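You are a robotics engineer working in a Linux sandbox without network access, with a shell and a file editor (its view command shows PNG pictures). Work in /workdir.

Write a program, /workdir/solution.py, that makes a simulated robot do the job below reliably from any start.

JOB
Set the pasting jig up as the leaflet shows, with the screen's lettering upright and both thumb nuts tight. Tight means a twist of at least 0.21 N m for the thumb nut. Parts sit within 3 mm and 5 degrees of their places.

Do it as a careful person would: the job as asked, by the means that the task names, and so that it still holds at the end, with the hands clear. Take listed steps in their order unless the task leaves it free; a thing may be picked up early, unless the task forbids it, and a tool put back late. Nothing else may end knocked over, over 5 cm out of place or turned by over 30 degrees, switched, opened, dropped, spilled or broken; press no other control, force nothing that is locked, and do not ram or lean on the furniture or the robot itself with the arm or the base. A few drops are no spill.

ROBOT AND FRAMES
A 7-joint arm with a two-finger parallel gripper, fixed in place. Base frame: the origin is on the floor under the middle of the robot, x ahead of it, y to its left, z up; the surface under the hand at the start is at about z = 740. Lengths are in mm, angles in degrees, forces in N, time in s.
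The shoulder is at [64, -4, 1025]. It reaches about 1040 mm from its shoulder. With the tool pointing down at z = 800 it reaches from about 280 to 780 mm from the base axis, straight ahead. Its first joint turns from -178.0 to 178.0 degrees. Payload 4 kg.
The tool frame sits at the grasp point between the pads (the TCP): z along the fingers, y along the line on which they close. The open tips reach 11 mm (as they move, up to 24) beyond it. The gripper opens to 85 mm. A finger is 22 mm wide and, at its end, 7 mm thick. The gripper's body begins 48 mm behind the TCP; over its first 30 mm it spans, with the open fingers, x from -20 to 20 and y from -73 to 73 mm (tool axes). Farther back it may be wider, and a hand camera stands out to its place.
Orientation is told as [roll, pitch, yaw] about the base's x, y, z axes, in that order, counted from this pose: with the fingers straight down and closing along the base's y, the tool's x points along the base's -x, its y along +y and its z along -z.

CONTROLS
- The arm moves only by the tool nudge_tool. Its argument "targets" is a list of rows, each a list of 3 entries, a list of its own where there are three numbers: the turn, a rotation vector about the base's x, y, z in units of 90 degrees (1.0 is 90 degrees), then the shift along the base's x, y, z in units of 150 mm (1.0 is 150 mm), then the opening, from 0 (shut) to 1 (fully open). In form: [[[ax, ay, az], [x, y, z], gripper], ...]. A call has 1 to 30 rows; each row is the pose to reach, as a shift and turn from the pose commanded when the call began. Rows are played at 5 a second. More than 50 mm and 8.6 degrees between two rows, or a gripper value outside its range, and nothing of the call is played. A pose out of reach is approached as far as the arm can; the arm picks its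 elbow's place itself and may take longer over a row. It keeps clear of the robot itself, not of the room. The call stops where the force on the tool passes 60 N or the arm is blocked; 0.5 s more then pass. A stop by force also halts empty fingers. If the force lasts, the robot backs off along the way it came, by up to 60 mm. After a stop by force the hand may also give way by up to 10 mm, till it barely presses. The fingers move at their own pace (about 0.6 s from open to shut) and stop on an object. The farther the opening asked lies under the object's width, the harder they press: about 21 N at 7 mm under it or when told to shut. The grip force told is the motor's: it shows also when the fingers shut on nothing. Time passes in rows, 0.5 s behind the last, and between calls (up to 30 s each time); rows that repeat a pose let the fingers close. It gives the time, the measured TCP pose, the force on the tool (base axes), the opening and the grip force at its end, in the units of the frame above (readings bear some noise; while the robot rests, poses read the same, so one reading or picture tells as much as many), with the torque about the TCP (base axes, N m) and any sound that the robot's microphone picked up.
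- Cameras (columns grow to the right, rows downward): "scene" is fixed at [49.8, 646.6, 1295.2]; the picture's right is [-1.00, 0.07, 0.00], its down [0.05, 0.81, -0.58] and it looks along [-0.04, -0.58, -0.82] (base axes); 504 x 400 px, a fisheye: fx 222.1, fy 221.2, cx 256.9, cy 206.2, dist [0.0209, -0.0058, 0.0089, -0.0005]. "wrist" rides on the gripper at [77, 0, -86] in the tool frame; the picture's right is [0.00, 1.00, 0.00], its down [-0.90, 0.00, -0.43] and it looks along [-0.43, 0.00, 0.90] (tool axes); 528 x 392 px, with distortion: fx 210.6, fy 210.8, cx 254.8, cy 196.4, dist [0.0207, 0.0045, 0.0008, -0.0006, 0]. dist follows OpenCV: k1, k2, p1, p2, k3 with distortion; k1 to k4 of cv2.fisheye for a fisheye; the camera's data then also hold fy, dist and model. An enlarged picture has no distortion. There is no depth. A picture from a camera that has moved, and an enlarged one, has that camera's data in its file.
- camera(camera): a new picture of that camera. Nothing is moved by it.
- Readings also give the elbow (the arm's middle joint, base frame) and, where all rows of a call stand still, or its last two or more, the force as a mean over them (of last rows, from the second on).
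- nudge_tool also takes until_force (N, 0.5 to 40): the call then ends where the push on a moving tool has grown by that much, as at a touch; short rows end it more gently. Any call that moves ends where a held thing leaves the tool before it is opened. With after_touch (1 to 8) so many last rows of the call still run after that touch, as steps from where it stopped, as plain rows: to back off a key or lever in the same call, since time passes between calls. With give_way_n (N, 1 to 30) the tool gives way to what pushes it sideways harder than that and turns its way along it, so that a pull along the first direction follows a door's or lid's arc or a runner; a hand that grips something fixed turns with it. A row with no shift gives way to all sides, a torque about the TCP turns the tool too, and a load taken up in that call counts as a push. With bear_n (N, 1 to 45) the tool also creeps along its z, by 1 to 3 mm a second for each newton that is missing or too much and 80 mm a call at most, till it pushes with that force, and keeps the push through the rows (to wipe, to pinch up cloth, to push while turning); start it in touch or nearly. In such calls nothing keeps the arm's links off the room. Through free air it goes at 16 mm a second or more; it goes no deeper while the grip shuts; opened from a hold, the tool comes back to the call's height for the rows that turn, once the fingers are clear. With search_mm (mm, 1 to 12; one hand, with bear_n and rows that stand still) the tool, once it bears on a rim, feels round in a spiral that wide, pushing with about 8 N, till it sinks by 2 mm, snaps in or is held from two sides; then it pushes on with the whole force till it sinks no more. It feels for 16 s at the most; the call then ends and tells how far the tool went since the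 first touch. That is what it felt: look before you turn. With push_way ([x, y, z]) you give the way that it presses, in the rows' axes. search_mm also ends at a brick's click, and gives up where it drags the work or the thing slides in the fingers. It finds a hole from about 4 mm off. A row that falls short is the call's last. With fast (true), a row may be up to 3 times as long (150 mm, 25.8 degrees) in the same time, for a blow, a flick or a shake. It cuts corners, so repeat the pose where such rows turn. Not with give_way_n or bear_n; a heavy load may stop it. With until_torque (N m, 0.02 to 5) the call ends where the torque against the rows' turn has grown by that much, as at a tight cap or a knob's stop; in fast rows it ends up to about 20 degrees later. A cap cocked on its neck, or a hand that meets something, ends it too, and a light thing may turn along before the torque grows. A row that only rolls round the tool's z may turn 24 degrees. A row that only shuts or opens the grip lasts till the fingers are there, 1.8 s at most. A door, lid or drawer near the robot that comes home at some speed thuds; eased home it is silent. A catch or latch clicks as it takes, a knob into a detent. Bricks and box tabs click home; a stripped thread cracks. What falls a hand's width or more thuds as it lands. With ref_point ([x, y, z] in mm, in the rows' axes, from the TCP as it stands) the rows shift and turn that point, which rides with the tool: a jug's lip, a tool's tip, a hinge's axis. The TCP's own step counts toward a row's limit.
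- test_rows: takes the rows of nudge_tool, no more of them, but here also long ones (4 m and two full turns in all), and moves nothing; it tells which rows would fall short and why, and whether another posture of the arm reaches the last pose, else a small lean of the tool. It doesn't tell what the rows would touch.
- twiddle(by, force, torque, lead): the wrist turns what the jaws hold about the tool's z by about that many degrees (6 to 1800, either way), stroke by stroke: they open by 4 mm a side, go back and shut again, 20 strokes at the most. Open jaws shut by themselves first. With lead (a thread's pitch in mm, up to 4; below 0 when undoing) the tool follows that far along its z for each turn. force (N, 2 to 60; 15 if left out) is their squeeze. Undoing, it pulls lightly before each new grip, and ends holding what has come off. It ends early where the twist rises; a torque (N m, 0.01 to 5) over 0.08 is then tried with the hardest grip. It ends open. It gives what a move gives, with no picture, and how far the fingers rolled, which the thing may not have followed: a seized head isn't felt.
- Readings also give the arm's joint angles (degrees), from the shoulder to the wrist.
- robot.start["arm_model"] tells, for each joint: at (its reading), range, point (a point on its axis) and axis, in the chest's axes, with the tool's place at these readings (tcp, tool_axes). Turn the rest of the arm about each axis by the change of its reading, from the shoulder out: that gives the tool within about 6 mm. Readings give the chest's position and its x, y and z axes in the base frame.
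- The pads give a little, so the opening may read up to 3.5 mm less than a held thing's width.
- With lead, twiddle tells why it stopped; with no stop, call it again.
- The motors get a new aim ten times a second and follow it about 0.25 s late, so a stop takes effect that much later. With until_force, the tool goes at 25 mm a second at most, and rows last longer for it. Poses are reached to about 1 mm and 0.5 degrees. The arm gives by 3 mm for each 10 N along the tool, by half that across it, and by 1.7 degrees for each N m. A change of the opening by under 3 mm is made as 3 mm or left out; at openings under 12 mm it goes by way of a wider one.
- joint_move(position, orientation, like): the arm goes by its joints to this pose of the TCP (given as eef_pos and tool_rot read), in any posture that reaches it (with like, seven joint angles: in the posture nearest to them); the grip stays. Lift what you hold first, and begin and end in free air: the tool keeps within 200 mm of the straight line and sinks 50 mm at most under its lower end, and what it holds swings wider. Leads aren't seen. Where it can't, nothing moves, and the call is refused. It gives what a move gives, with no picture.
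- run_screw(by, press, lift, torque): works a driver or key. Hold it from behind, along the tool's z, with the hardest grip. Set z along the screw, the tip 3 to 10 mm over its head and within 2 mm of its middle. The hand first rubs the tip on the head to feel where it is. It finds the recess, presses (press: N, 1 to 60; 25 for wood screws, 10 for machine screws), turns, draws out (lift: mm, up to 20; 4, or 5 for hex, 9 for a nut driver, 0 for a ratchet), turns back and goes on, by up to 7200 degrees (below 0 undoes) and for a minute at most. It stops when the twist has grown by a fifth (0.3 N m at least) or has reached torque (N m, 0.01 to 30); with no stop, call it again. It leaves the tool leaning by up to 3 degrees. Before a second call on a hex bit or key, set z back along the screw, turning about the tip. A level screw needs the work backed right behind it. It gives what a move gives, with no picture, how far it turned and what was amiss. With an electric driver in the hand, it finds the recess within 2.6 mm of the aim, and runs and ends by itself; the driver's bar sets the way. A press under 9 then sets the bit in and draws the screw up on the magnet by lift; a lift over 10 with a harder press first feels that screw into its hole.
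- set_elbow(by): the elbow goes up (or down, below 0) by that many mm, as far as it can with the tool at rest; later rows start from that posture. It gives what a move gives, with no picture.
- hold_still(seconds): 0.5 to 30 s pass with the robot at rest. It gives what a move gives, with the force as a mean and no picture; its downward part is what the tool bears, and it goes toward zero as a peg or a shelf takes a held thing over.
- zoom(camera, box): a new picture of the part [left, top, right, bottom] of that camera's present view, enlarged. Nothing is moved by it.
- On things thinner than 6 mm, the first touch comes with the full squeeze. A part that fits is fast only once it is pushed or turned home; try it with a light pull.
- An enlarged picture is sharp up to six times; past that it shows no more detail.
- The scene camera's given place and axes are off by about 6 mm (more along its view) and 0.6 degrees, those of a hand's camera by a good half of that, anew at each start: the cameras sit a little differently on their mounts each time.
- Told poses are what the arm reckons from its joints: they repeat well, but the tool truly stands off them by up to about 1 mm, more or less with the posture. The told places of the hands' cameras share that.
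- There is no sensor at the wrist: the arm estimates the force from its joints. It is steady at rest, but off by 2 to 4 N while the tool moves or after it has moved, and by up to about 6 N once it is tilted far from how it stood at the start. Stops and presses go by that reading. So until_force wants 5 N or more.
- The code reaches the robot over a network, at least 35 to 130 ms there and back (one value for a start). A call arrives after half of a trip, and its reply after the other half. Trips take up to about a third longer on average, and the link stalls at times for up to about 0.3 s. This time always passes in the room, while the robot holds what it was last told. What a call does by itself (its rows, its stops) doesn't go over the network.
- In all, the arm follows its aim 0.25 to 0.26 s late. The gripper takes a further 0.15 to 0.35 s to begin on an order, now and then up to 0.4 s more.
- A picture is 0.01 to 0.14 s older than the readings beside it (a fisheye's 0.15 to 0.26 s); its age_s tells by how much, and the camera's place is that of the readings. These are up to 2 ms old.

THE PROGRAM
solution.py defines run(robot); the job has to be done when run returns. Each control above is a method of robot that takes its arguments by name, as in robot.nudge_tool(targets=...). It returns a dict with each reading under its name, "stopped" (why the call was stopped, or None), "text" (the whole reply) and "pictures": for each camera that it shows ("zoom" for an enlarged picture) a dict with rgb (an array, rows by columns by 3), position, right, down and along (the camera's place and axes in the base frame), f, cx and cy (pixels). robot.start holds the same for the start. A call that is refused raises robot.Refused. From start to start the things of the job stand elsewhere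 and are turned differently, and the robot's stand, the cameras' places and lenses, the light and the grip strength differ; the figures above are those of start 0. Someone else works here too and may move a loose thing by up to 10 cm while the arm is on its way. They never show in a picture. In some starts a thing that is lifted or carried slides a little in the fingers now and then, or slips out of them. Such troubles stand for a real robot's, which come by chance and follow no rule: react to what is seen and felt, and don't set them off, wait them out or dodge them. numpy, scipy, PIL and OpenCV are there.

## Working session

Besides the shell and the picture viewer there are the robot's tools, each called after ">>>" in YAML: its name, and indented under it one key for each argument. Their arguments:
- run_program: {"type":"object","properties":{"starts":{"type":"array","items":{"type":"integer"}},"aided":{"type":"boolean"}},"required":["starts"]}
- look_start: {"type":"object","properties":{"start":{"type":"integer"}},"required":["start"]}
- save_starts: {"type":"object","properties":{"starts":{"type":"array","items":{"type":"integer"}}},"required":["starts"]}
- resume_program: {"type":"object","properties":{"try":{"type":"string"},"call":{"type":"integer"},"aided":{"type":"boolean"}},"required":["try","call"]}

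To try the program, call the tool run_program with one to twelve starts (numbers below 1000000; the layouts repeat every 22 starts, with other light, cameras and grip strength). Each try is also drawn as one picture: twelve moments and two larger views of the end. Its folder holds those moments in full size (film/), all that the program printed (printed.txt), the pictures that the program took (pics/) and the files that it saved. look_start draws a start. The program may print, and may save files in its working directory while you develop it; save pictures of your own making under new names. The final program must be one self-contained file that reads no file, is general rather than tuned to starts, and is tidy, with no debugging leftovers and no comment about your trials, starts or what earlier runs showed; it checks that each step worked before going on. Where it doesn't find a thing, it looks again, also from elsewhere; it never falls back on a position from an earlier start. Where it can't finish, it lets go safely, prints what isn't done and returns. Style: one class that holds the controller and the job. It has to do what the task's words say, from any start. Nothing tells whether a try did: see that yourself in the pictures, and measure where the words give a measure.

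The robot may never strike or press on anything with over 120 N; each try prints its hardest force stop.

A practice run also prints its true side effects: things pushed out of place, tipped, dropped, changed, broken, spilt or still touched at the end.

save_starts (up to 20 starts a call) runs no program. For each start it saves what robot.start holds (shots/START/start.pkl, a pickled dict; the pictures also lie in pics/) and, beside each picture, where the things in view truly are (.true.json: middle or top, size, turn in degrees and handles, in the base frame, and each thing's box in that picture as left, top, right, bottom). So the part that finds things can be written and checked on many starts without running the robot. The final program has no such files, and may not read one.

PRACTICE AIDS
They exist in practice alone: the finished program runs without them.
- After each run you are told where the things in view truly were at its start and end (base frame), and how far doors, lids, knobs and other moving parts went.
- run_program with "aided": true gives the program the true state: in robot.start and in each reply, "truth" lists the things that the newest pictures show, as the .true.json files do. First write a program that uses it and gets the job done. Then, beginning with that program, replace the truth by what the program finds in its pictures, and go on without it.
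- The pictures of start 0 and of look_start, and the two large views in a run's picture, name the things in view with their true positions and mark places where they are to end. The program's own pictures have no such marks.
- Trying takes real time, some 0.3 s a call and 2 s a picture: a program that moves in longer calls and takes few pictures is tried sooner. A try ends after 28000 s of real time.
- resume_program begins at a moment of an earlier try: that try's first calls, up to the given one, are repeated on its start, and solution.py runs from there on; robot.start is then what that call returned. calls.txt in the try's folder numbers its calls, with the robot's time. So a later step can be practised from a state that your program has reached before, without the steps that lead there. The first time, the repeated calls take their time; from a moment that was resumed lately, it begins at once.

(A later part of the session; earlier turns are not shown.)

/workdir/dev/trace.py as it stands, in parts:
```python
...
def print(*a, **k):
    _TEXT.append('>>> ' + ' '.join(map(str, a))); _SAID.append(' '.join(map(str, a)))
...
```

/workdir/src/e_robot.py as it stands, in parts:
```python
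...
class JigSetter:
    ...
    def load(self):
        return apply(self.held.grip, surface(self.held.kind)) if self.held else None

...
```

>>> run_program:
  starts: [243,244,246,247,250,252,253,254,257,259,261,263]
  aided: true

```text
start 243: the program ran to its end; ended at 1666 s after 703 calls; force stops 0; side effects: none; picture: runs/029_start243/film.png
truly, at the start (base frame, mm): pasting jig middle [643.0, 141.0, 777.0], turned -45.0 degrees; small chalkboard middle [418.0, 128.0, 750.0], turned -43.0 degrees; framed screen middle [601.0, -75.0, 754.0], turned -3.0 degrees; toe clamp middle [588.0, 373.0, 761.0], turned -108.0 degrees; stop peg middle [307.0, 262.0, 765.0], turned -78.0 degrees; toe clamp middle [518.0, 302.0, 761.0], turned -107.0 degrees; stop peg middle [476.0, 256.0, 765.0], turned -140.0 degrees; orange squeegee middle [826.0, -31.0, 773.0], turned -36.0 degrees; thumb nut middle [752.0, -120.0, 748.0], turned 33.0 degrees; thumb nut middle [822.0, 73.0, 748.0], turned -105.0 degrees
truly, at the end (base frame, mm): pasting jig middle [643.0, 141.0, 777.0], turned -45.0 degrees; small chalkboard middle [652.0, 150.0, 770.0], turned -45.0 degrees; framed screen middle [652.0, 150.0, 778.0], turned -45.0 degrees; toe clamp middle [589.0, 211.0, 781.0], turned -45.0 degrees; stop peg middle [573.0, 135.0, 771.0], turned -121.0 degrees; toe clamp middle [714.0, 88.0, 781.0], turned 135.0 degrees; stop peg middle [637.0, 71.0, 771.0], turned 179.0 degrees; orange squeegee middle [591.0, 89.0, 774.0], turned -45.0 degrees; thumb nut middle [580.0, 222.0, 810.0], turned -44.0 degrees; thumb nut middle [724.0, 78.0, 810.0], turned 136.0 degrees; squeegee holder middle [826.0, -32.0, 749.0], turned -36.0 degrees;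 leaflet middle [867.0, 331.0, 873.0], turned -50.0 degrees
DROP chalkboard; the chalkboard slipped out of the fingers; DROP clamp; the clamp slipped out of the fingers; DROP nut; the nut slipped out of the fingers; it found no way there; nothing moved; the hand cannot take the nut where it lies; the fingers did not get round the nut; the fingers did not get round the nut; the fingers did not get round the nut; the fingers did not get round the nut; the fingers did not get round the nut; the fingers did not get round the nut; the fingers did not get round the nut; the fingers did not get round the nut
real 2437 cpu 640 GOOD (1.1, 2, 'squeegee') (1.1, 2, 'squeegee')

start 244: the program ran to its end; ended at 1163 s after 523 calls; force stops 0; side effects: none; picture: runs/029_start244/film.png
truly, at the start (base frame, mm): pasting jig middle [655.0, 195.0, 777.0], turned -90.0 degrees; small chalkboard middle [483.0, 359.0, 750.0], turned 88.0 degrees; framed screen middle [507.0, -61.0, 754.0], turned -179.0 degrees; toe clamp middle [480.0, 116.0, 761.0], turned -122.0 degrees; stop peg middle [590.0, 425.0, 765.0], turned 29.0 degrees; toe clamp middle [671.0, 466.0, 761.0], turned 73.0 degrees; stop peg middle [495.0, 210.0, 765.0], turned 118.0 degrees; orange squeegee middle [684.0, -18.0, 773.0], turned -86.0 degrees; thumb nut middle [749.0, -52.0, 748.0], turned -8.0 degrees; thumb nut middle [610.0, 21.0, 748.0], turned -101.0 degrees; squeegee holder middle [684.0, -18.0, 749.0], turned -86.0 degrees
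truly, at the end (base frame, mm): pasting jig middle [654.0, 196.0, 777.0], turned -90.0 degrees; small chalkboard middle [667.0, 196.0, 770.0], turned 90.0 degrees; framed screen middle [668.0, 196.0, 778.0], turned -90.0 degrees; toe clamp middle [666.0, 283.0, 781.0], turned -90.0 degrees; stop peg middle [600.0, 151.0, 771.0], turned 21.0 degrees; toe clamp middle [667.0, 109.0, 781.0], turned 90.0 degrees; stop peg middle [600.0, 241.0, 771.0], turned -15.0 degrees; orange squeegee middle [583.0, 196.0, 774.0], turned 90.0 degrees; thumb nut middle [666.0, 297.0, 810.0], turned -20.0 degrees; thumb nut middle [667.0, 94.0, 810.0], turned 160.0 degrees; squeegee holder middle [684.0, -18.0, 749.0], turned -87.0 degrees; leaflet middle [882.0, 303.0, 873.0], turned -96.0 degrees
DROP chalkboard; the chalkboard slipped out of the fingers; DROP peg; the peg slipped out of the fingers; the clamp is not where it was; DROP clamp; the clamp slipped out of the fingers; it found no way there; nothing moved
real 1591 cpu 94 GOOD (2.4, 2, 'squeegee') (2.4, 2, 'squeegee')

start 246: the program ran to its end; ended at 1375 s after 499 calls; force stops 0; side effects: none; picture: runs/029_start246/film.png
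truly, at the start (base frame, mm): pasting jig middle [455.0, 505.0, 777.0], turned 0.0 degrees; small chalkboard middle [341.0, 332.0, 750.0], turned -1.0 degrees; framed screen middle [679.0, 320.0, 754.0], turned 13.0 degrees; toe clamp middle [148.0, 452.0, 761.0], turned -137.0 degrees; stop peg middle [254.0, 443.0, 765.0], turned -156.0 degrees; toe clamp middle [207.0, 336.0, 761.0], turned 148.0 degrees; stop peg middle [112.0, 545.0, 765.0], turned -128.0 degrees; orange squeegee middle [679.0, 478.0, 773.0], turned -1.0 degrees; thumb nut middle [524.0, 390.0, 748.0], turned -166.0 degrees; thumb nut middle [745.0, 614.0, 748.0], turned 164.0 degrees
truly, at the end (base frame, mm): pasting jig middle [441.0, 502.0, 777.0], turned -1.0 degrees; small chalkboard middle [441.0, 513.0, 770.0], turned -1.0 degrees; framed screen middle [442.0, 514.0, 778.0], turned 0.0 degrees; toe clamp middle [528.0, 512.0, 781.0], turned 179.0 degrees; stop peg middle [395.0, 448.0, 771.0], turned -162.0 degrees; toe clamp middle [355.0, 515.0, 781.0], turned 0.0 degrees; stop peg middle [485.0, 447.0, 771.0], turned -121.0 degrees; orange squeegee middle [602.0, 555.0, 754.0], turned -176.0 degrees; thumb nut middle [543.0, 512.0, 810.0], turned 146.0 degrees; thumb nut middle [340.0, 515.0, 810.0], turned 149.0 degrees; leaflet middle [461.0, 758.0, 873.0], turned -7.0 degrees; squeegee holder middle [679.0, 478.0, 749.0], turned -1.0 degrees
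DROP peg; the peg slipped out of the fingers; DROP screen; the screen slipped out of the fingers; DROP squeegee; the squeegee slipped out of the fingers; the hand cannot take the squeegee where it lies; the hand cannot take the squeegee where it lies; the hand cannot take the squeegee where it lies; the hand cannot take the squeegee where it lies; the hand cannot take the squeegee where it lies; the hand cannot take the squeegee where it lies; the hand cannot take the squeegee where it lies; the hand cannot take the squeegee where it lies; the hand cannot take the squeegee where it lies; the h
real 2339 cpu 687 BAD (206.6, 87, 'squeegee') (206.6, 87, 'squeegee')

start 247: the program ran to its end; ended at 1206 s after 547 calls; force stops 0; side effects: none; picture: runs/029_start247/film.png
truly, at the start (base frame, mm): pasting jig middle [355.0, 605.0, 777.0], turned 0.0 degrees; small chalkboard middle [234.0, 421.0, 750.0], turned 2.0 degrees; framed screen middle [423.0, 415.0, 754.0], turned -22.0 degrees; toe clamp middle [23.0, 692.0, 761.0], turned 78.0 degrees; stop peg middle [145.0, 524.0, 765.0], turned 107.0 degrees; toe clamp middle [97.0, 437.0, 761.0], turned -135.0 degrees; stop peg middle [107.0, 590.0, 765.0], turned -28.0 degrees; orange squeegee middle [606.0, 614.0, 773.0], turned 20.0 degrees; thumb nut middle [606.0, 398.0, 748.0], turned -79.0 degrees; thumb nut middle [567.0, 518.0, 748.0], turned -8.0 degrees
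truly, at the end (base frame, mm): pasting jig middle [348.0, 587.0, 777.0], turned -8.0 degrees; small chalkboard middle [350.0, 599.0, 770.0], turned -8.0 degrees; framed screen middle [350.0, 599.0, 778.0], turned -8.0 degrees; toe clamp middle [264.0, 610.0, 781.0], turned -8.0 degrees; stop peg middle [296.0, 539.0, 771.0], turned 71.0 degrees; toe clamp middle [437.0, 587.0, 781.0], turned 172.0 degrees; stop peg middle [385.0, 526.0, 771.0], turned -42.0 degrees; orange squeegee middle [338.0, 516.0, 774.0], turned -8.0 degrees; thumb nut middle [450.0, 584.0, 810.0], turned -104.0 degrees; thumb nut middle [249.0, 613.0, 810.0], turned 26.0 degrees; squeegee holder middle [605.0, 614.0, 749.0], turned 20.0 degrees; leaflet middle [278.0, 888.0, 873.0], turned 4.0 degrees
DROP peg; the peg slipped out of the fingers; DROP screen; the screen slipped out of the fingers; the right toe clamp does not sit in its place; DROP squeegee; the squeegee slipped out of the fingers
real 1793 cpu 208 GOOD (1.8, 3, 'squeegee') (1.8, 3, 'squeegee')

start 250: the program ran to its end; ended at 1223 s after 510 calls; force stops 0; side effects: none; picture: runs/029_start250/film.png
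truly, at the start (base frame, mm): pasting jig middle [305.0, 605.0, 777.0], turned 0.0 degrees; small chalkboard middle [119.0, 410.0, 750.0], turned -175.0 degrees; framed screen middle [387.0, 411.0, 754.0], turned -138.0 degrees; toe clamp middle [-7.0, 658.0, 761.0], turned -90.0 degrees; stop peg middle [114.0, 567.0, 765.0], turned 8.0 degrees; toe clamp middle [71.0, 676.0, 761.0], turned -14.0 degrees; stop peg middle [138.0, 661.0, 765.0], turned -18.0 degrees; orange squeegee middle [516.0, 593.0, 773.0], turned 14.0 degrees; thumb nut middle [562.0, 410.0, 748.0], turned 87.0 degrees; thumb nut middle [525.0, 514.0, 748.0], turned -174.0 degrees; squeegee holder middle [516.0, 593.0, 749.0], turned 14.0 degrees
truly, at the end (base frame, mm): pasting jig middle [305.0, 600.0, 777.0], turned -1.0 degrees; small chalkboard middle [306.0, 613.0, 770.0], turned 179.0 degrees; framed screen middle [305.0, 613.0, 778.0], turned -1.0 degrees; toe clamp middle [392.0, 611.0, 781.0], turned 179.0 degrees; stop peg middle [259.0, 547.0, 771.0], turned 9.0 degrees; toe clamp middle [217.0, 614.0, 781.0], turned -2.0 degrees; stop peg middle [349.0, 545.0, 771.0], turned -14.0 degrees; orange squeegee middle [303.0, 528.0, 774.0], turned -1.0 degrees; thumb nut middle [407.0, 610.0, 810.0], turned 79.0 degrees; thumb nut middle [204.0, 615.0, 810.0], turned -112.0 degrees; squeegee holder middle [516.0, 594.0, 749.0], turned 14.0 degrees; leaflet middle [321.0, 888.0, 873.0], turned 5.0 degrees
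DROP chalkboard; the chalkboard slipped out of the fingers; the hand cannot take the chalkboard where it lies; the hand cannot take the chalkboard where it lies; the hand cannot take the chalkboard where it lies; the hand cannot take the chalkboard where it lies; the hand cannot take the chalkboard where it lies; the hand cannot take the chalkboard where it lies; DROP screen; the screen slipped out of the fingers; the screen is not where it was; DROP nut; the nut slipped out of the fingers
real 1848 cpu 233 GOOD (1.7, 2, 'squeegee') (1.7, 2, 'squeegee')

start 252: the program ran to its end; ended at 1011 s after 409 calls; force stops 0; side effects: none; picture: runs/029_start252/film.png
truly, at the start (base frame, mm): pasting jig middle [355.0, 555.0, 777.0], turned 0.0 degrees; small chalkboard middle [220.0, 368.0, 750.0], turned 8.0 degrees; framed screen middle [448.0, 373.0, 754.0], turned -157.0 degrees; toe clamp middle [13.0, 704.0, 761.0], turned 1.0 degrees; stop peg middle [194.0, 603.0, 765.0], turned 142.0 degrees; toe clamp middle [86.0, 570.0, 761.0], turned 76.0 degrees; stop peg middle [29.0, 527.0, 765.0], turned 138.0 degrees; orange squeegee middle [555.0, 517.0, 773.0], turned 0.0 degrees; thumb nut middle [634.0, 574.0, 748.0], turned -51.0 degrees; thumb nut middle [589.0, 426.0, 748.0], turned -42.0 degrees; squeegee holder middle [555.0, 517.0, 749.0], turned 0.0 degrees
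truly, at the end (base frame, mm): pasting jig middle [355.0, 555.0, 777.0], turned 0.0 degrees; small chalkboard middle [354.0, 568.0, 770.0], turned 0.0 degrees; framed screen middle [354.0, 568.0, 778.0], turned 0.0 degrees; toe clamp middle [443.0, 567.0, 781.0], turned -179.0 degrees; stop peg middle [400.0, 501.0, 771.0], turned 144.0 degrees; toe clamp middle [268.0, 567.0, 781.0], turned 0.0 degrees; stop peg middle [310.0, 501.0, 771.0], turned 135.0 degrees; orange squeegee middle [355.0, 483.0, 774.0], turned 0.0 degrees; thumb nut middle [253.0, 567.0, 810.0], turned -77.0 degrees; thumb nut middle [456.0, 567.0, 810.0], turned -69.0 degrees; squeegee holder middle [555.0, 517.0, 749.0], turned 0.0 degrees; leaflet middle [415.0, 820.0, 873.0], turned -10.0 degrees
DROP screen; the screen slipped out of the fingers; DROP nut; the nut slipped out of the fingers; DROP squeegee; the squeegee slipped out of the fingers
real 1538 cpu 119 GOOD (1.5, 2, 'squeegee') (1.5, 2, 'squeegee')

start 253: the program ran to its end; ended at 1073 s after 463 calls; force stops 0; side effects: none; picture: runs/029_start253/film.png
truly, at the start (base frame, mm): pasting jig middle [405.0, 505.0, 777.0], turned 0.0 degrees; small chalkboard middle [280.0, 324.0, 750.0], turned 3.0 degrees; framed screen middle [579.0, 327.0, 754.0], turned -7.0 degrees; toe clamp middle [114.0, 335.0, 761.0], turned -112.0 degrees; stop peg middle [240.0, 506.0, 765.0], turned 129.0 degrees; toe clamp middle [335.0, 629.0, 761.0], turned -160.0 degrees; stop peg middle [180.0, 716.0, 765.0], turned -11.0 degrees; orange squeegee middle [620.0, 520.0, 773.0], turned 11.0 degrees; thumb nut middle [599.0, 445.0, 748.0], turned 153.0 degrees; thumb nut middle [457.0, 287.0, 748.0], turned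 -21.0 degrees
truly, at the end (base frame, mm): pasting jig middle [405.0, 506.0, 777.0], turned 0.0 degrees; small chalkboard middle [405.0, 518.0, 770.0], turned 0.0 degrees; framed screen middle [406.0, 518.0, 778.0], turned 0.0 degrees; toe clamp middle [493.0, 519.0, 781.0], turned -180.0 degrees; stop peg middle [450.0, 452.0, 771.0], turned 121.0 degrees; toe clamp middle [317.0, 518.0, 781.0], turned 0.0 degrees; stop peg middle [360.0, 451.0, 771.0], turned -8.0 degrees; orange squeegee middle [405.0, 434.0, 774.0], turned 0.0 degrees; thumb nut middle [304.0, 517.0, 810.0], turned 114.0 degrees; thumb nut middle [507.0, 518.0, 810.0], turned -69.0 degrees; squeegee holder middle [620.0, 520.0, 749.0], turned 11.0 degrees; leaflet middle [489.0, 784.0, 873.0], turned 0.0 degrees
the screen is not where it was; DROP clamp; the clamp slipped out of the fingers; DROP nut; the nut slipped out of the fingers; DROP squeegee; the squeegee slipped out of the fingers; the squeegee does not sit in its place
real 1689 cpu 169 GOOD (1.5, 3, 'squeegee') (1.5, 3, 'squeegee')

start 254: the program ran to its end; ended at 1149 s after 521 calls; force stops 0; side effects: none; picture: runs/029_start254/film.png
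truly, at the start (base frame, mm): pasting jig middle [455.0, -405.0, 777.0], turned -90.0 degrees; small chalkboard middle [273.0, -314.0, 750.0], turned -94.0 degrees; framed screen middle [267.0, -606.0, 754.0], turned 112.0 degrees; toe clamp middle [408.0, -93.0, 761.0], turned -33.0 degrees; stop peg middle [523.0, -235.0, 765.0], turned 40.0 degrees; toe clamp middle [292.0, -135.0, 761.0], turned 85.0 degrees; stop peg middle [566.0, -231.0, 765.0], turned 56.0 degrees; orange squeegee middle [544.0, -658.0, 773.0], turned -72.0 degrees; thumb nut middle [571.0, -458.0, 748.0], turned 70.0 degrees; thumb nut middle [551.0, -572.0, 748.0], turned 124.0 degrees; white star middle [695.0, 171.0, 773.0], turned -90.0 degrees; spacer strip middle [504.0, 240.0, 756.0], turned -90.0 degrees; spacer strip middle [543.0, 240.0, 756.0], turned -90.0 degrees; spacer strip middle [465.0, 240.0, 756.0], turned -90.0 degrees; spacer strip middle [582.0, 240.0, 756.0], turned -90.0 degrees; strip rest middle [543.0, 240.0, 746.0], turned -90.0 degrees
truly, at the end (base frame, mm): pasting jig middle [455.0, -405.0, 777.0], turned -90.0 degrees; small chalkboard middle [467.0, -405.0, 770.0], turned -90.0 degrees; framed screen middle [467.0, -405.0, 778.0], turned -90.0 degrees; toe clamp middle [467.0, -318.0, 781.0], turned -90.0 degrees; stop peg middle [401.0, -450.0, 771.0], turned -51.0 degrees; toe clamp middle [468.0, -493.0, 781.0], turned 90.0 degrees; stop peg middle [401.0, -360.0, 771.0], turned 81.0 degrees; orange squeegee middle [383.0, -405.0, 774.0], turned -90.0 degrees; thumb nut middle [467.0, -506.0, 810.0], turned -21.0 degrees; thumb nut middle [467.0, -303.0, 810.0], turned 87.0 degrees; leaflet middle [739.0, -358.0, 873.0], turned -79.0 degrees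; squeegee holder middle [544.0, -658.0, 749.0], turned -72.0 degrees
the chalkboard is not where it was; DROP chalkboard; the chalkboard slipped out of the fingers; DROP screen; the screen slipped out of the fingers; DROP nut; the nut slipped out of the fingers; the fingers did not get round the nut; the fingers did not get round the nut; the squeegee does not sit in its place
real 1590 cpu 110 GOOD (1.5, 2, 'squeegee') (1.5, 2, 'squeegee')

start 257: the program ran to its end; ended at 2137 s after 697 calls; force stops 0; side effects: none; picture: runs/029_start257/film.png
truly, at the start (base frame, mm): pasting jig middle [355.0, 555.0, 777.0], turned 0.0 degrees; small chalkboard middle [229.0, 370.0, 750.0], turned -2.0 degrees; framed screen middle [454.0, 371.0, 754.0], turned 5.0 degrees; toe clamp middle [1.0, 608.0, 761.0], turned 58.0 degrees; stop peg middle [120.0, 458.0, 765.0], turned -91.0 degrees; toe clamp middle [68.0, 509.0, 761.0], turned 76.0 degrees; stop peg middle [173.0, 640.0, 765.0], turned -164.0 degrees; orange squeegee middle [583.0, 695.0, 773.0], turned 38.0 degrees; thumb nut middle [575.0, 360.0, 748.0], turned -134.0 degrees; thumb nut middle [572.0, 432.0, 748.0], turned 8.0 degrees
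truly, at the end (base frame, mm): pasting jig middle [401.0, 500.0, 777.0], turned -25.0 degrees; small chalkboard middle [407.0, 511.0, 770.0], turned -25.0 degrees; framed screen middle [407.0, 512.0, 778.0], turned -25.0 degrees; toe clamp middle [485.0, 474.0, 781.0], turned 155.0 degrees; stop peg middle [337.0, 470.0, 771.0], turned -104.0 degrees; toe clamp middle [327.0, 548.0, 781.0], turned -29.0 degrees; stop peg middle [353.0, 458.0, 779.0], turned -63.0 degrees; orange squeegee middle [583.0, 695.0, 773.0], turned 38.0 degrees; thumb nut middle [498.0, 468.0, 810.0], turned -113.0 degrees; thumb nut middle [314.0, 554.0, 811.0], turned 69.0 degrees; leaflet middle [300.0, 836.0, 873.0], turned -3.0 degrees; squeegee holder middle [583.0, 695.0, 749.0], turned 38.0 degrees
DROP chalkboard; the chalkboard slipped out of the fingers; DROP clamp; the clamp slipped out of the fingers; DROP nut; the nut slipped out of the fingers; the hand cannot take the nut where it lies; the hand cannot take the nut where it lies; the left thumb nut does not sit in its place; the nut slipped out of the fingers; the nut slipped out of the fingers; no nut is to be seen; no nut is to be seen; no nut is to be seen; no nut is to be seen; no nut is to be seen; no nut is to be seen; not done: the left thumb nut; not done: the squeegee
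real 3079 cpu 1129 BAD (337.1, 63, 'squeegee') (1.0, 180, 'left thumb nut')

start 259: the program ran to its end; ended at 1275 s after 560 calls; force stops 0; side effects: none; picture: runs/029_start259/film.png
truly, at the start (base frame, mm): pasting jig middle [405.0, 555.0, 777.0], turned 0.0 degrees; small chalkboard middle [270.0, 368.0, 750.0], turned 0.0 degrees; framed screen middle [488.0, 374.0, 754.0], turned 29.0 degrees; toe clamp middle [57.0, 423.0, 761.0], turned -129.0 degrees; stop peg middle [322.0, 667.0, 765.0], turned -102.0 degrees; toe clamp middle [99.0, 567.0, 761.0], turned -56.0 degrees; stop peg middle [204.0, 600.0, 765.0], turned 64.0 degrees; orange squeegee middle [622.0, 554.0, 773.0], turned 8.0 degrees; thumb nut middle [672.0, 360.0, 748.0], turned 160.0 degrees; thumb nut middle [625.0, 768.0, 748.0], turned 164.0 degrees; leaflet middle [309.0, 814.0, 873.0], turned -5.0 degrees
truly, at the end (base frame, mm): pasting jig middle [402.0, 542.0, 777.0], turned -5.0 degrees; small chalkboard middle [403.0, 554.0, 770.0], turned -5.0 degrees; framed screen middle [404.0, 555.0, 778.0], turned -5.0 degrees; toe clamp middle [316.0, 562.0, 781.0], turned -5.0 degrees; stop peg middle [442.0, 484.0, 771.0], turned -83.0 degrees; toe clamp middle [489.0, 547.0, 781.0], turned 174.0 degrees; stop peg middle [352.0, 492.0, 771.0], turned -111.0 degrees; orange squeegee middle [395.0, 468.0, 774.0], turned -5.0 degrees; thumb nut middle [504.0, 545.0, 810.0], turned 144.0 degrees; thumb nut middle [302.0, 563.0, 810.0], turned 136.0 degrees; squeegee holder middle [622.0, 554.0, 749.0], turned 8.0 degrees; leaflet middle [309.0, 814.0, 873.0], turned -5.0 degrees
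DROP chalkboard; the chalkboard slipped out of the fingers; the hand cannot take the chalkboard where it lies; the hand cannot take the chalkboard where it lies; the hand cannot take the chalkboard where it lies; the hand cannot take the chalkboard where it lies; the hand cannot take the chalkboard where it lies; the hand cannot take the chalkboard where it lies; DROP peg; the peg slipped out of the fingers; the fingers did not get round the nut; DROP squeegee; the squeegee slipped out of the fingers
real 1756 cpu 174 GOOD (1.6, 2, 'squeegee') (1.6, 2, 'squeegee')

start 261: the program ran to its end; ended at 1188 s after 537 calls; force stops 0; side effects: none; picture: runs/029_start261/film.png
truly, at the start (base frame, mm): pasting jig middle [605.0, 145.0, 777.0], turned -90.0 degrees; small chalkboard middle [414.0, 320.0, 750.0], turned -86.0 degrees; framed screen middle [444.0, -47.0, 754.0], turned 88.0 degrees; toe clamp middle [530.0, 413.0, 761.0], turned 26.0 degrees; stop peg middle [683.0, 363.0, 765.0], turned 140.0 degrees; toe clamp middle [602.0, 439.0, 761.0], turned 126.0 degrees; stop peg middle [719.0, 427.0, 765.0], turned -120.0 degrees; orange squeegee middle [651.0, -62.0, 773.0], turned -73.0 degrees; thumb nut middle [719.0, -130.0, 748.0], turned -103.0 degrees; thumb nut middle [544.0, -108.0, 748.0], turned 24.0 degrees; squeegee holder middle [651.0, -62.0, 749.0], turned -73.0 degrees
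truly, at the end (base frame, mm): pasting jig middle [604.0, 144.0, 777.0], turned -90.0 degrees; small chalkboard middle [617.0, 143.0, 770.0], turned -90.0 degrees; framed screen middle [617.0, 143.0, 778.0], turned -90.0 degrees; toe clamp middle [617.0, 231.0, 781.0], turned -90.0 degrees; stop peg middle [551.0, 98.0, 771.0], turned 79.0 degrees; toe clamp middle [617.0, 57.0, 781.0], turned 90.0 degrees; stop peg middle [550.0, 188.0, 771.0], turned -150.0 degrees; orange squeegee middle [533.0, 144.0, 774.0], turned 90.0 degrees; thumb nut middle [616.0, 245.0, 810.0], turned 159.0 degrees; thumb nut middle [617.0, 42.0, 810.0], turned -51.0 degrees; squeegee holder middle [650.0, -63.0, 749.0], turned -73.0 degrees; leaflet middle [864.0, 121.0, 873.0], turned -86.0 degrees
DROP chalkboard; the chalkboard slipped out of the fingers; the chalkboard is not where it was; DROP peg; the peg slipped out of the fingers; DROP clamp; the clamp slipped out of the fingers; the fingers did not get round the nut; it found no way there; nothing moved; it found no way there; nothing moved; it found no way there; nothing moved; it found no way there; nothing moved; it found no way there; nothing moved; it found no way there; nothing moved
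real 1629 cpu 111 GOOD (2.4, 2, 'squeegee') (2.4, 2, 'squeegee')

start 263: the program ran to its end; ended at 1209 s after 524 calls; force stops 0; side effects: none; picture: runs/029_start263/film.png
truly, at the start (base frame, mm): pasting jig middle [467.0, 389.0, 777.0], turned -45.0 degrees; small chalkboard middle [239.0, 366.0, 750.0], turned -48.0 degrees; framed screen middle [483.0, 109.0, 754.0], turned -39.0 degrees; toe clamp middle [220.0, 626.0, 761.0], turned -108.0 degrees; toe clamp middle [338.0, 553.0, 761.0], turned 158.0 degrees; stop peg middle [560.0, 506.0, 765.0], turned 159.0 degrees; orange squeegee middle [568.0, 200.0, 773.0], turned -15.0 degrees; thumb nut middle [697.0, 236.0, 748.0], turned 89.0 degrees; thumb nut middle [287.0, 234.0, 748.0], turned -98.0 degrees
truly, at the end (base frame, mm): pasting jig middle [467.0, 388.0, 777.0], turned -45.0 degrees; small chalkboard middle [475.0, 397.0, 770.0], turned 135.0 degrees; framed screen middle [476.0, 398.0, 778.0], turned -45.0 degrees; toe clamp middle [537.0, 334.0, 781.0], turned 135.0 degrees; stop peg middle [397.0, 382.0, 771.0], turned -62.0 degrees; toe clamp middle [414.0, 459.0, 781.0], turned -45.0 degrees; stop peg middle [460.0, 318.0, 771.0], turned 157.0 degrees; orange squeegee middle [416.0, 338.0, 774.0], turned 135.0 degrees; thumb nut middle [547.0, 324.0, 810.0], turned -1.0 degrees; thumb nut middle [404.0, 468.0, 810.0], turned 66.0 degrees; squeegee holder middle [567.0, 190.0, 749.0], turned -16.0 degrees; leaflet middle [678.0, 580.0, 873.0], turned -41.0 degrees
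the chalkboard slipped out of the fingers; DROP peg; the peg slipped out of the fingers; the hand cannot take the peg where it lies; the hand cannot take the peg where it lies; DROP screen; the screen slipped out of the fingers; DROP nut; the nut slipped out of the fingers; the squeegee lies otherwise than planned for
real 2208 cpu 687 GOOD (2.1, 2, 'squeegee') (2.1, 2, 'squeegee')
```

```bash
cd /workdir && grep -v "  jig True" runs/029_start261/trace.txt | grep -B8 -A3 -m2 "no way" | cut -c1-250; echo ======; grep -v "  jig True" runs/029_start244/trace.txt | grep -B8 -A3 -m1 "no way" | cut -c1-250; echo ======;  grep -v "  jig True" runs/029_start243/trace.txt | awk '/DROP nut/{p=1} p' | cut -c1-230 | head -70
```

```text
[378  777]    ~ out of reach, approached as far as the arm can: row 4 (row 4: joint 7 at its end (1 is at the shoulder); short by 7.0 mm and 1.0 degrees) F [0.8, -1.0, -1.1] w 43.6
[378  777]    failed grasp 0.98/0.67/1.00 0.98/0.66/1.00
>>> the fingers did not get round the nut
[379  778]    ~ out of reach, approached as far as the arm can: row 3 (row 3: joint 7 at its end (1 is at the shoulder); short by 10.0 mm and 1.0 degrees) F [-0.1, -2.2, -2.6] w 43.6
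[380  779]    ~ out of reach, approached as far as the arm can: row 1 F [0.9, -2.2, -2.3] w 43.6
[381  781]    ~ out of reach, approached as far as the arm can: row 3 (row 3: joint 7 at its end (1 is at the shoulder); short by 26.0 mm and 4.0 degrees) F [-0.3, -1.9, -0.2] w 85.1
[382  782]    ~ out of reach, approached as far as the arm can: row 1 F [-0.2, -2.0, -0.4] w 85.1
[383  783]    ~ out of reach, approached as far as the arm can: row 3 (row 3: joint 7 at its end (1 is at the shoulder); short by 25.0 mm and 4.0 degrees) F [1.0, 0.1, -1.0] w 85.1
>>> it found no way there; nothing moved
[385  788]    ~ out of reach, approached as far as the arm can: row 1 F [0.6, -0.7, -1.8] w 85.1
[386  792]    ~ out of reach, approached as far as the arm can: row 9 (row 9: joint 6, 7 at its end (1 is at the shoulder); short by 13.0 mm and 1.0 degrees) F [-0.1, -0.6, -1.0] w 85.1
[387  793]    ~ out of reach, approached as far as the arm can: row 1 F [-0.3, -0.4, -0.9] w 85.1
[388  794]    ~ out of reach, approached as far as the arm can: row 3 (row 3: joint 6, 7 at its end (1 is at the shoulder); short by 23.0 mm and 2.0 degrees) F [1.5, -0.8, -0.2] w 85.1
>>> it found no way there; nothing moved
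[390  798]    ~ out of reach, approached as far as the arm can: row 1 F [-1.2, -1.2, -2.0] w 85.1
[391  801]    ~ out of reach, approached as far as the arm can: row 9 (row 9: joint 6, 7 at its end (1 is at the shoulder); short by 25.0 mm and 1.0 degrees) F [0.7, -1.1, -1.7] w 85.1
[392  802]    ~ out of reach, approached as far as the arm can: row 1 F [0.7, -1.2, -1.7] w 85.1
======
[416  833]   held [ 0.04  0.02  0.29 -0.18 -0.24 -0.38] 0.92/0.55/0.83 0.92/0.55/0.83
[420  835]   held [ 0.07 -0.04  0.11  0.11 -0.05  0.06] 0.93/0.59/0.83 0.93/0.59/0.83
[423  838]   lower True from [ 0.11 -0.15 16.57  0.19  0.2  -0.05] to [ 0.16  0.    5.87 -0.11 -0.1  -0.05]
[423  838]  inserted left thumb nut [0.16 0.   5.87]
[429  844]  SEATED left thumb nut [0.21 0.02 5.81] 0.2 0.98/0.57
[430  848]    ~ out of reach, approached as far as the arm can: row 10 (row 10: joint 7 at its end (1 is at the shoulder); short by 3.0 mm and 10.0 degrees) F [0.5, 0.3, 1.5] w 44.8
[431  850]    ~ out of reach, approached as far as the arm can: row 1 F [0.1, -0.4, 0.5] w 44.8
[432  851]    ~ out of reach, approached as far as the arm can: row 3 (row 3: joint 7 at its end (1 is at the shoulder); short by 1.0 mm and 5.0 degrees) F [0.3, 0.6, 0.0] w 44.8
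>>> it found no way there; nothing moved
[434  856]    ~ out of reach, approached as far as the arm can: row 1 F [0.7, 1.0, 0.5] w 44.8
[435  860]    ~ out of reach, approached as far as the arm can: row 10 (row 10: joint 7 at its end (1 is at the shoulder); short by 15.0 mm and 1.0 degrees) F [0.3, 1.0, -0.4] w 44.8
[436  861]    ~ out of reach, approached as far as the arm can: row 1 F [0.3, 1.3, 0.5] w 44.8
======
[275  446] DROP nut [729.  34. 837.]
>>> DROP nut
[277  449]    failed insert 
>>> the nut slipped out of the fingers
[278  450]    ~ out of reach, approached as far as the arm can: row 1 F [0.7, 3.1, -1.3] w 0.0
[285  463]    ~ out of reach, approached as far as the arm can: row 7 (row 7: joint 7 at its end (1 is at the shoulder); short by 7.0 mm and 3.0 degrees) F [-0.1, 1.0, -0.6] w 85.2
[286  464]    ~ out of reach, approached as far as the arm can: row 1 F [-0.8, 0.5, -0.7] w 85.2
[287  465]    ~ out of reach, approached as far as the arm can: row 3 (row 3: joint 7 at its end (1 is at the shoulder); short by 11.0 mm and 5.0 degrees) F [-1.1, 0.7, -0.8] w 85.2
>>> it found no way there; nothing moved
[289  470]    ~ out of reach, approached as far as the arm can: row 1 F [0.4, 0.9, -0.2] w 85.2
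[295  480]    ~ out of reach, approached as far as the arm can: row 7 (row 7: joint 7 at its end (1 is at the shoulder); short by 8.0 mm and 4.0 degrees) F [-0.9, 1.0, -1.0] w 85.2
[296  481]    ~ out of reach, approached as far as the arm can: row 1 F [-0.9, 1.2, -1.2] w 85.2
[297  482]    ~ out of reach, approached as far as the arm can: row 3 (row 3: joint 7 at its end (1 is at the shoulder); short by 11.0 mm and 5.0 degrees) F [-1.3, 1.3, 0.6] w 85.2
[301  502] near [729.  34. 837.] [('nut', [819.0, 48.0, 754.0], 90)] missing []
[301  502] search [('nut', [819.0, 48.0, 754.0], 90)] missing []
[301  502]    failed choose 
>>> the hand cannot take the nut where it lies
[307  541] near [821.  73. 748.] [('nut', [822.0, 75.0, 748.0], 0)] missing []
[307  541] search [('nut', [822.0, 75.0, 748.0], 0)] missing []
[308  541] PLAN right thumb nut direct cost 103 w 28 tilt 35 roll 82/-45 tilt2 35
[312  565]   part nut True [ 0.01 -0.16 -0.01  0.13 -0.04 -1.25] 0.99/0.88/1.00 0.99/0.88/1.00
[318  574]  grasped 27.6 39.6
[322  582]   held [-0.06  1.56 -0.6  -4.04 -0.1  -2.79] 0.94/0.61/0.92 0.96/0.44/0.93
[327  585]   held [-0.11 -0.21 -0.42  1.01 -0.11  0.5 ] 0.95/0.83/0.92 0.96/0.77/0.84
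[333  588]   held [-0.09  0.17  0.29  0.36 -0.29  0.43] 0.93/0.80/0.92 0.93/0.78/0.87
[339  592]   held [-0.02 -0.45 -0.13  0.46 -0.24  0.25] 0.97/0.75/0.92 0.97/0.75/0.92
[345  595]   held [0.03 0.01 0.2  0.07 0.11 0.17] 0.93/0.74/0.95 0.94/0.77/0.96
[348  598]   lower True from [-0.68  0.07 15.25 -0.11 -0.18 -0.06] to [-0.   -0.35  5.14 -0.35  0.06 -0.1 ]
[348  598]  inserted right thumb nut [-0.   -0.35  5.14]
[354  603]  SEATED right thumb nut [0.43 0.14 4.96] 0.4 0.98/0.77
[358  674]    ~ fingers rolled: 900.0 | strokes: 6 F [1.0, 0.9, -0.6] w 42.0
[363  678]  SEATED right thumb nut [0.17 0.49 2.73] 0.5 0.96/0.50
[368  752]    ~ fingers rolled: 900.0 | strokes: 6 F [0.8, 1.6, -0.6] w 41.6
[373  755]  SEATED right thumb nut [0.08 0.29 0.38] 0.3 0.98/0.48
[380  798]    ~ fingers rolled: 342.0 | strokes: 4 | stopped: the twist at the wrist rose to the torque asked for F [0.7, 0.3, 0.6] w 41.2
[385  802]  SEATED right thumb nut [-0.03  0.27 -0.26] 0.4 1.00/0.65
[391  824]    ~ fingers rolled: 2.0 | strokes: 2 | stopped: the twist at the wrist rose to the torque asked for F [0.9, 1.8, 0.8] w 42.4
[396  828]  SEATED right thumb nut [ 0.18 -0.1  -0.12] 0.2 1.00/0.55
[397  828] PLAN left thumb nut STAGED cost 37 w 16 tilt 15 roll 8/9 tilt2 15
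[400  852]   part nut True [-0.42 -0.2  -0.08 -3.44 17.67  0.51] 0.97/0.30/1.00 0.99/0.39/1.00
[401  854]    ~ out of reach, approached as far as the arm can: row 4 (row 4: joint 4 at its end (1 is at the shoulder); short by 6.0 mm and 4.0 degrees) F [0.9, 1.3, -0.6] w 30.4
[402  855]    ~ out of reach, approached as far as the arm can: row 3 (row 3: joint 4 at its end (1 is at the shoulder); short by 4.0 mm and 1.0 degrees) F [0.5, 1.4, 0.5] w 30.4
[403  856]    ~ out of reach, approached as far as the arm can: row 2 (row 2: joint 4 at its end (1 is at the shoulder); short by 6.0 mm and 2.0 degrees) F [-0.3, 0.6, 0.6] w 30.4
[404  857]    ~ out of reach, approached as far as the arm can: row 1 (row 1: joint 4 at its end (1 is at the shoulder); short by 3.0 mm and 1.0 degrees) F [-1.1, 0.5, 1.3] w 30.4
[405  858]    ~ out of reach, approached as far as the arm can: row 1 (row 1: joint 4 at its end (1 is at the shoulder); short by 3.0 mm and 1.0 degrees) F [-0.8, 1.4, 0.8] w 30.4
[409  864]    failed grasp 0.97/0.30/1.00 0.99/0.39/1.00
>>> the fingers did not get round the nut
[410  865]    ~ out of reach, approached as far as the arm can: row 2 (row 2: joint 4 at its end (1 is at the shoulder); short by 9.0 mm and 0.0 degrees) F [-0.3, 1.3, 1.0] w 30.0
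[416  874] near [818.  48. 754.] [('nut', [818.0, 48.0, 754.0], 90)] missing []
[416  874] search [('nut', [818.0, 48.0, 754.0], 90)] missing []
[417  874] PLAN left thumb nut STAGED cost 37 w 16 tilt 15 roll 9/44 tilt2 15
[420  910]   part nut True [-0.18 -0.08  0.09 -3.55 17.65 -0.15] 0.99/0.29/1.00 0.99/0.30/1.00
[421  911]    ~ out of reach, approached as far as the arm can: row 4 (row 4: joint 4 at its end (1 is at the shoulder); short by 6.0 mm and 4.0 degrees) F [-0.6, 1.7, 0.1] w 30.4
[422  912]    ~ out of reach, approached as far as the arm can: row 3 (row 3: joint 4 at its end (1 is at the shoulder); short by 4.0 mm and 1.0 degrees) F [-0.2, 1.3, -0.1] w 30.4
[423  914]    ~ out of reach, approached as far as the arm can: row 1 (row 1: joint 4 at its end (1 is at the shoulder); short by 4.0 mm and 1.0 degrees) F [0.1, -0.1, -0.4] w 30.4
[424  914]    ~ out of reach, approached as far as the arm can: row 1 (row 1: joint 4 at its end (1 is at the shoulder); short by 3.0 mm and 1.0 degrees) F [0.7, 1.0, 0.0] w 30.4
[425  915]    ~ out of reach, approached as far as the arm can: row 1 (row 1: joint 4 at its end (1 is at the shoulder); short by 3.0 mm and 1.0 degrees) F [0.4, 2.7, -0.9] w 30.4
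[429  921]    failed grasp 0.99/0.29/1.00 0.99/0.30/1.00
>>> the fingers did not get round the nut
[430  922]    ~ out of reach, approached as far as the arm can: row 2 (row 2: joint 4 at its end (1 is at the shoulder); short by 8.0 mm and 0.0 degrees) F [-0.2, 1.4, -0.4] w 30.0
[436  930] near [818.  48. 754.] [('nut', [818.0, 48.0, 754.0], 90)] missing []
[436  930] search [('nut', [818.0, 48.0, 754.0], 90)] missing []
[437  930] PLAN left thumb nut STAGED cost 37 w 16 tilt 15 roll 9/-60 tilt2 15
[440  966]   part nut True [-0.09 -0.25  0.01 -3.62 17.63 -0.46] 1.00/0.40/1.00 1.00/0.40/1.00
[441  968]    ~ out of reach, approached as far as the arm can: row 4 (row 4: joint 4 at its end (1 is at the shoulder); short by 6.0 mm and 4.0 degrees) F [0.0, 1.1, 0.7] w 29.6
[442  969]    ~ out of reach, approached as far as the arm can: row 3 (row 3: joint 4 at its end (1 is at the shoulder); short by 4.0 mm and 1.0 degrees) F [0.0, 1.6, -0.1] w 29.6
[443  970]    ~ out of reach, approached as far as the arm can: row 2 (row 2: joint 4 at its end (1 is at the shoulder); short by 6.0 mm and 2.0 degrees) F [-0.8, 2.6, -1.2] w 29.6
[444  971]    ~ out of reach, approached as far as the arm can: row 1 (row 1: joint 4 at its end (1 is at the shoulder); short by 3.0 mm and 1.0 degrees) F [-0.2, 1.9, -1.4] w 29.6
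[445  972]    ~ out of reach, approached as far as the arm can: row 1 (row 1: joint 4 at its end (1 is at the shoulder); short by 3.0 mm and 1.0 degrees) F [-1.1, 1.3, -0.7] w 29.6
[449  978]    failed grasp 1.00/0.40/1.00 1.00/0.40/1.00
```

```bash
cd /workdir && python3 - <<'E'
import pickle,numpy as np
np.set_printoptions(precision=0,suppress=True,linewidth=200)
for s,a,b in ((261,300,425),(244,395,445),(243,268,300)):
    print(s); last=None
    for e in pickle.load(open('runs/029_start%d/elbow.pkl'%s,'rb')):
        e=np.array(e)
        if a<=e[0]<=b and (last is None or np.abs(e[11:]-last).max()>14): print(e); last=e[11:]
E
grep -v "  jig True" runs/029_start261/trace.txt | awk '/PLAN left thumb/{p=1} p' | cut -c1-200 | head -12
```

```text
261
[ 300.    1.  308. -258. 1247.  338.  -63. 1334.  542. -109.  792.  -45.   59.  -59.   94. -124.  -62.  173.]
[ 305.    3.  368. -115. 1288.  346.   22. 1333.  613.   42.  857.  -19.   52.  -47.   78. -141.  -66.  112.]
[ 320.    2.  341.  -21. 1337.  337.   21. 1341.  614.   44.  878.   -3.   42.  -14.   78. -170.  -61.  132.]
[ 321.    3.  380. -152. 1252.  346.   21. 1333.  614.   40.  859.  -24.   58.  -61.   77. -129.  -74.  175.]
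[ 323.   63.  378. -120. 1273.  356.   23. 1323.  616.   42.  832.  -20.   54.  -48.   79. -138.  -64.   -0.]
[ 329.    2.  342.  -19. 1337.  337.   21. 1341.  616.   42.  877.   -3.   42.  -13.   78. -170.  -60.   22.]
[ 330.    5.  375. -139. 1267.  345.   22. 1333.  615.   43.  860.  -22.   56.  -56.   77. -133.  -71.  139.]
[ 331.    2.  348.  -10. 1331.  345.   22. 1333.  615.   43.  860.   -1.   43.   -9.   78. -172.  -59.  165.]
[ 332.    2.  382. -150. 1251.  347.   23. 1331.  615.   42.  856.  -24.   58.  -61.   77. -129.  -74.  175.]
[ 337.   64.  381. -119. 1270.  359.   24. 1320.  616.   42.  830.  -19.   55.  -48.   79. -138.  -65.    0.]
[ 343.    2.  345.  -17. 1334.  341.   22. 1337.  616.   42.  874.   -2.   43.  -12.   77. -170.  -61.   23.]
[ 344.    5.  376. -139. 1265.  347.   22. 1332.  615.   43.  859.  -22.   56.  -56.   77. -134.  -71.  139.]
[ 345.    2.  350.  -12. 1329.  347.   22. 1332.  615.   43.  858.   -1.   44.  -10.   78. -172.  -59.  165.]
[ 346.    2.  382. -151. 1250.  349.   22. 1330.  615.   42.  854.  -24.   58.  -61.   77. -129.  -73.  175.]
[ 351.   33.  380. -115. 1273.  360.   23. 1319.  616.   42.  828.  -18.   54.  -46.   78. -139.  -64.   24.]
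[ 357.    2.  347.  -22. 1332.  342.   22. 1336.  616.   42.  874.   -3.   43.  -14.   76. -169.  -62.   44.]
[ 358.    5.  378. -140. 1262.  349.   22. 1330.  616.   42.  855.  -22.   56.  -57.   77. -132.  -71.  162.]
[ 359.    2.  362.  -79. 1307.  348.   23. 1331.  615.   43.  854.  -13.   48.  -34.   78. -152.  -62.  174.]
[ 360.    1.  383. -152. 1247.  350.   22. 1329.  615.   42.  854.  -24.   59.  -61.   77. -129.  -74.  176.]
[ 370.    2.  360.  -95. 1305.  342.   21. 1336.  615.   41.  872.  -16.   49.  -40.   76. -148.  -66.  175.]
[ 371.    3.  416. -207. 1111.  417.  -71. 1235.  718. -131.  852.  -28.   79.  -90.   42.  -98.  -98.  175.]
[ 384.    4.  227. -274. 1298.  145.  -16. 1437.  453.  -76. 1085.  -56.   50. -108.   84. -130. -107.  151.]
[ 385.    2.  155. -178. 1394.  146.  -17. 1437.  453.  -75. 1085.  -59.   30.  -79.   84. -151.  -89.  174.]
[ 386.    3.  426. -191. 1108.  349.  -18. 1330.  657.  -38.  950.  -26.   79. -116.   58.  -85. -117.  176.]
[ 389.    2.  271. -254. 1286.  145.   -5. 1437.  459.  -25. 1084.  -48.   52. -110.   85. -128. -109.  159.]
[ 390.    2.  204. -207. 1362.  147.   -5. 1437.  459.  -25. 1084.  -52.   38.  -91.   84. -142.  -95.  174.]
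[ 391.    3.  424. -193. 1114.  341.  -15. 1338.  648.  -30.  956.  -26.   78. -116.   60.  -87. -117.  175.]
[ 394.    3.  280. -253. 1279.  145.   -4. 1437.  459.  -20. 1085.  -47.   54. -112.   85. -127. -110.  159.]
[ 395.    2.  208. -207. 1360.  147.   -4. 1437.  460.  -20. 1085.  -52.   38.  -92.   84. -142.  -95.  176.]
[ 396.    3.  424. -191. 1115.  341.  -13. 1338.  647.  -28.  956.  -26.   78. -115.   60.  -88. -118.  175.]
[ 399.    3.  281. -252. 1279.  144.   -4. 1437.  459.  -19. 1085.  -46.   54. -112.   85. -126. -110.  159.]
[ 400.    2.  211. -210. 1357.  145.   -4. 1437.  460.  -19. 1085.  -52.   39.  -93.   85. -140.  -96.  174.]
[ 401.    3.  424. -192. 1114.  341.  -14. 1338.  648.  -28.  955.  -26.   78. -115.   60.  -88. -117.  175.]
[ 404.    3.  282. -253. 1277.  145.   -4. 1437.  459.  -19. 1086.  -46.   54. -112.   85. -126. -111.  159.]
[ 405.    2.  213. -212. 1354.  147.   -4. 1437.  459.  -19. 1085.  -52.   39.  -94.   84. -140.  -96.  174.]
[ 406.    3.  424. -191. 1114.  341.  -14. 1338.  648.  -29.  956.  -26.   78. -115.   60.  -87. -118.  176.]
[ 409.    3.  281. -253. 1279.  145.   -4. 1437.  459.  -19. 1086.  -46.   54. -112.   85. -126. -110.  159.]
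[ 410.    2.  211. -211. 1356.  146.   -4. 1437.  459.  -19. 1086.  -52.   39.  -93.   84. -141.  -96.  174.]
[ 411.    3.  424. -191. 1113.  340.  -13. 1339.  647.  -28.  956.  -26.   79. -116.   60.  -87. -118.  175.]
[ 414.    3.  281. -252. 1279.  145.   -4. 1437.  459.  -19. 1085.  -46.   54. -112.   85. -126. -110.  160.]
[ 415.   15.  147.  -13. 1436.  148.   -4. 1437.  460.  -18. 1085.   -5.   12.   -2.   86.    0.   82.   -0.]
[ 416.    3.  390.  -34. 1284.  391.  -17. 1285.  699.  -32.  923.   -5.   52.   -5.   48.    4.   81.   33.]
[ 418.    2.  366.  -58. 1308.  366.  -60. 1308.  666. -121.  924.  -10.   48.    4.   56.   -2.   76.    1.]
[ 420.    2.  378.  -92. 1285.  370. -112. 1286.  662. -216.  922.  -15.   52.   13.   49.  -10.   80.  -30.]
[ 423.   16.  414.  -89. 1233.  418.  -71. 1235.  718. -130.  853.  -13.   60.   -6.   43.    5.   77.   50.]
244
[ 395.   12.  441. -129. 1150.  388.   51. 1283.  666.   93.  827.  -17.   74.  -78.   64. -110.  -86.  174.]
[ 404.    3.  444. -129. 1140.  438.  -28. 1208.  748.  -51.  852.  -17.   75.  -72.   33. -113.  -93.  158.]
[ 414.    3.  445.  -66. 1182.  447.  -29. 1188.  748.  -52.  788.   -9.   68.  -16.   39. -164.  -74.  170.]
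[ 415.    4.  426.   98. 1207.  389.  162. 1231.  666.  297.  857.   16.   65.  -37.   40. -146.  -82.  141.]
[ 430.    4.  472.   62. 1088.  388.  161. 1234.  664.  296.  861.   10.   82. -103.   40.  -85. -104.  175.]
[ 433.    4.  356. -119. 1299.  137.   38. 1437.  418.  175. 1085.  -19.   50. -107.   85. -130. -107.  149.]
[ 434.    2.  225.  -73. 1405.  138.   38. 1437.  419.  175. 1085.  -21.   26.  -73.   84. -155.  -88.  175.]
[ 435.    4.  476.   27. 1086.  355.  144. 1288.  627.  277.  892.    6.   82. -110.   53.  -84. -110.  175.]
[ 438.    3.  366. -118. 1289.  138.   38. 1437.  419.  175. 1085.  -19.   52. -110.   84. -128. -108.  155.]
[ 439.   14.  141.   36. 1436.  140.   39. 1436.  420.  175. 1085.   28.   12.    2.   86.   -1.   82.    1.]
[ 440.    3.  395.  147. 1233.  388.  161. 1234.  664.  297.  859.   24.   60.   -5.   42.    4.   78.   28.]
[ 444.   63.  376.  204. 1213.  395.  164. 1220.  667.  297.  832.   34.   63.   25.   43.  -22.   78. -142.]
243
[ 268.    1.  437.   13. 1212.  418.  -65. 1237.  745. -119.  853.    3.   63.   42.   45.  140.  -77. -153.]
[ 275.    3.  423.  184. 1134.  406.   25. 1264.  728.   35.  858.   28.   74.   87.   54.  104.  -92. -175.]
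[ 279.    4.  387.  211. 1184.  383.   66. 1287.  686.  126.  924.   34.   67.   84.   50.  112. -100. -118.]
[ 281.    3.  376.  109. 1280.  383.   65. 1287.  686.  126.  923.   20.   52.   24.   49.  161.  -82. -136.]
[ 282.    2.  376.  117. 1276.  371.   16. 1308.  676.   32.  922.   22.   53.   47.   58.  144.  -82. -160.]
[ 284.    2.  370.   53. 1304.  371.   16. 1308.  676.   32.  923.   11.   48.   19.   57.  166.  -77. -172.]
[ 285.    3.  449.  129. 1122.  383.  -21. 1294.  691.  -39.  922.   20.   76.  106.   53.   92. -112. -175.]
[ 288.    3.  284.  220. 1305.  147.   -6. 1437.  459.  -24. 1085.   47.   47.  111.   87.  134. -108. -154.]
[ 289.    2.  200.  151. 1392.  148.   -6. 1436.  460.  -24. 1086.   50.   28.   87.   87.  151.  -91. -175.]
[ 290.    3.  375.  174. 1242.  382.   65. 1288.  686.  125.  922.   30.   58.   57.   50.  135.  -89. -124.]
[ 292.    2.  377.   95. 1285.  382.   64. 1289.  686.  125.  923.   18.   52.   17.   49.  166.  -80. -138.]
[ 293.    2.  376.  114. 1278.  371.   16. 1308.  677.   32.  923.   21.   52.   46.   57.  145.  -82. -161.]
[ 295.    3.  444.  131. 1136.  384.  -19. 1293.  691.  -37.  923.   21.   74.  102.   52.   96. -109. -175.]
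[ 298.    3.  285.  221. 1304.  148.   -5. 1436.  459.  -24. 1085.   47.   48.  111.   87.  134. -108. -154.]
[ 299.   14.  147.   -9. 1436.  147.   -5. 1437.  459.  -25. 1085.   -2.   12.    2.   86.   -0.   82.    0.]
[ 300.    3.  390.  -16. 1285.  388.  -31. 1286.  696.  -61.  922.   -2.   52.   10.   49.   -8.   80.  -31.]
[369  764] PLAN left thumb nut direct cost 7 w 28 tilt 0 roll 21/-60 tilt2 0
[370  766]    ~ out of reach, approached as far as the arm can: row 1 F [-0.4, -0.7, -1.2] w 43.6
[373  772]   part nut True [-0.27 -0.78  0.32  0.04  0.09 30.09] 0.98/0.67/1.00 0.98/0.66/1.00
[374  773]    ~ out of reach, approached as far as the arm can: row 2 (row 2: joint 7 at its end (1 is at the shoulder); short by 3.0 mm and 6.0 degrees) F [0.4, -1.3, -0.7] w 43.6
[375  774]    ~ out of reach, approached as far as the arm can: row 3 (row 3: joint 7 at its end (1 is at the shoulder); short by 5.0 mm and 3.0 degrees) F [0.3, -2.0, -0.5] w 43.6
[378  777]    ~ out of reach, approached as far as the arm can: row 4 (row 4: joint 7 at its end (1 is at the shoulder); short by 7.0 mm and 1.0 degrees) F [0.8, -1.0, -1.1] w 43.6
[378  777]    failed grasp 0.98/0.67/1.00 0.98/0.66/1.00
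>>> the fingers did not get round the nut
[379  778]    ~ out of reach, approached as far as the arm can: row 3 (row 3: joint 7 at its end (1 is at the shoulder); short by 10.0 mm and 1.0 degrees) F [-0.1, -2.2, -2.6] w 43.6
[380  779]    ~ out of reach, approached as far as the arm can: row 1 F [0.9, -2.2, -2.3] w 43.6
[381  781]    ~ out of reach, approached as far as the arm can: row 3 (row 3: joint 7 at its end (1 is at the shoulder); short by 26.0 mm and 4.0 degrees) F [-0.3, -1.9, -0.2] w 85.1
[382  782]    ~ out of reach, approached as far as the arm can: row 1 F [-0.2, -2.0, -0.4] w 85.1
```

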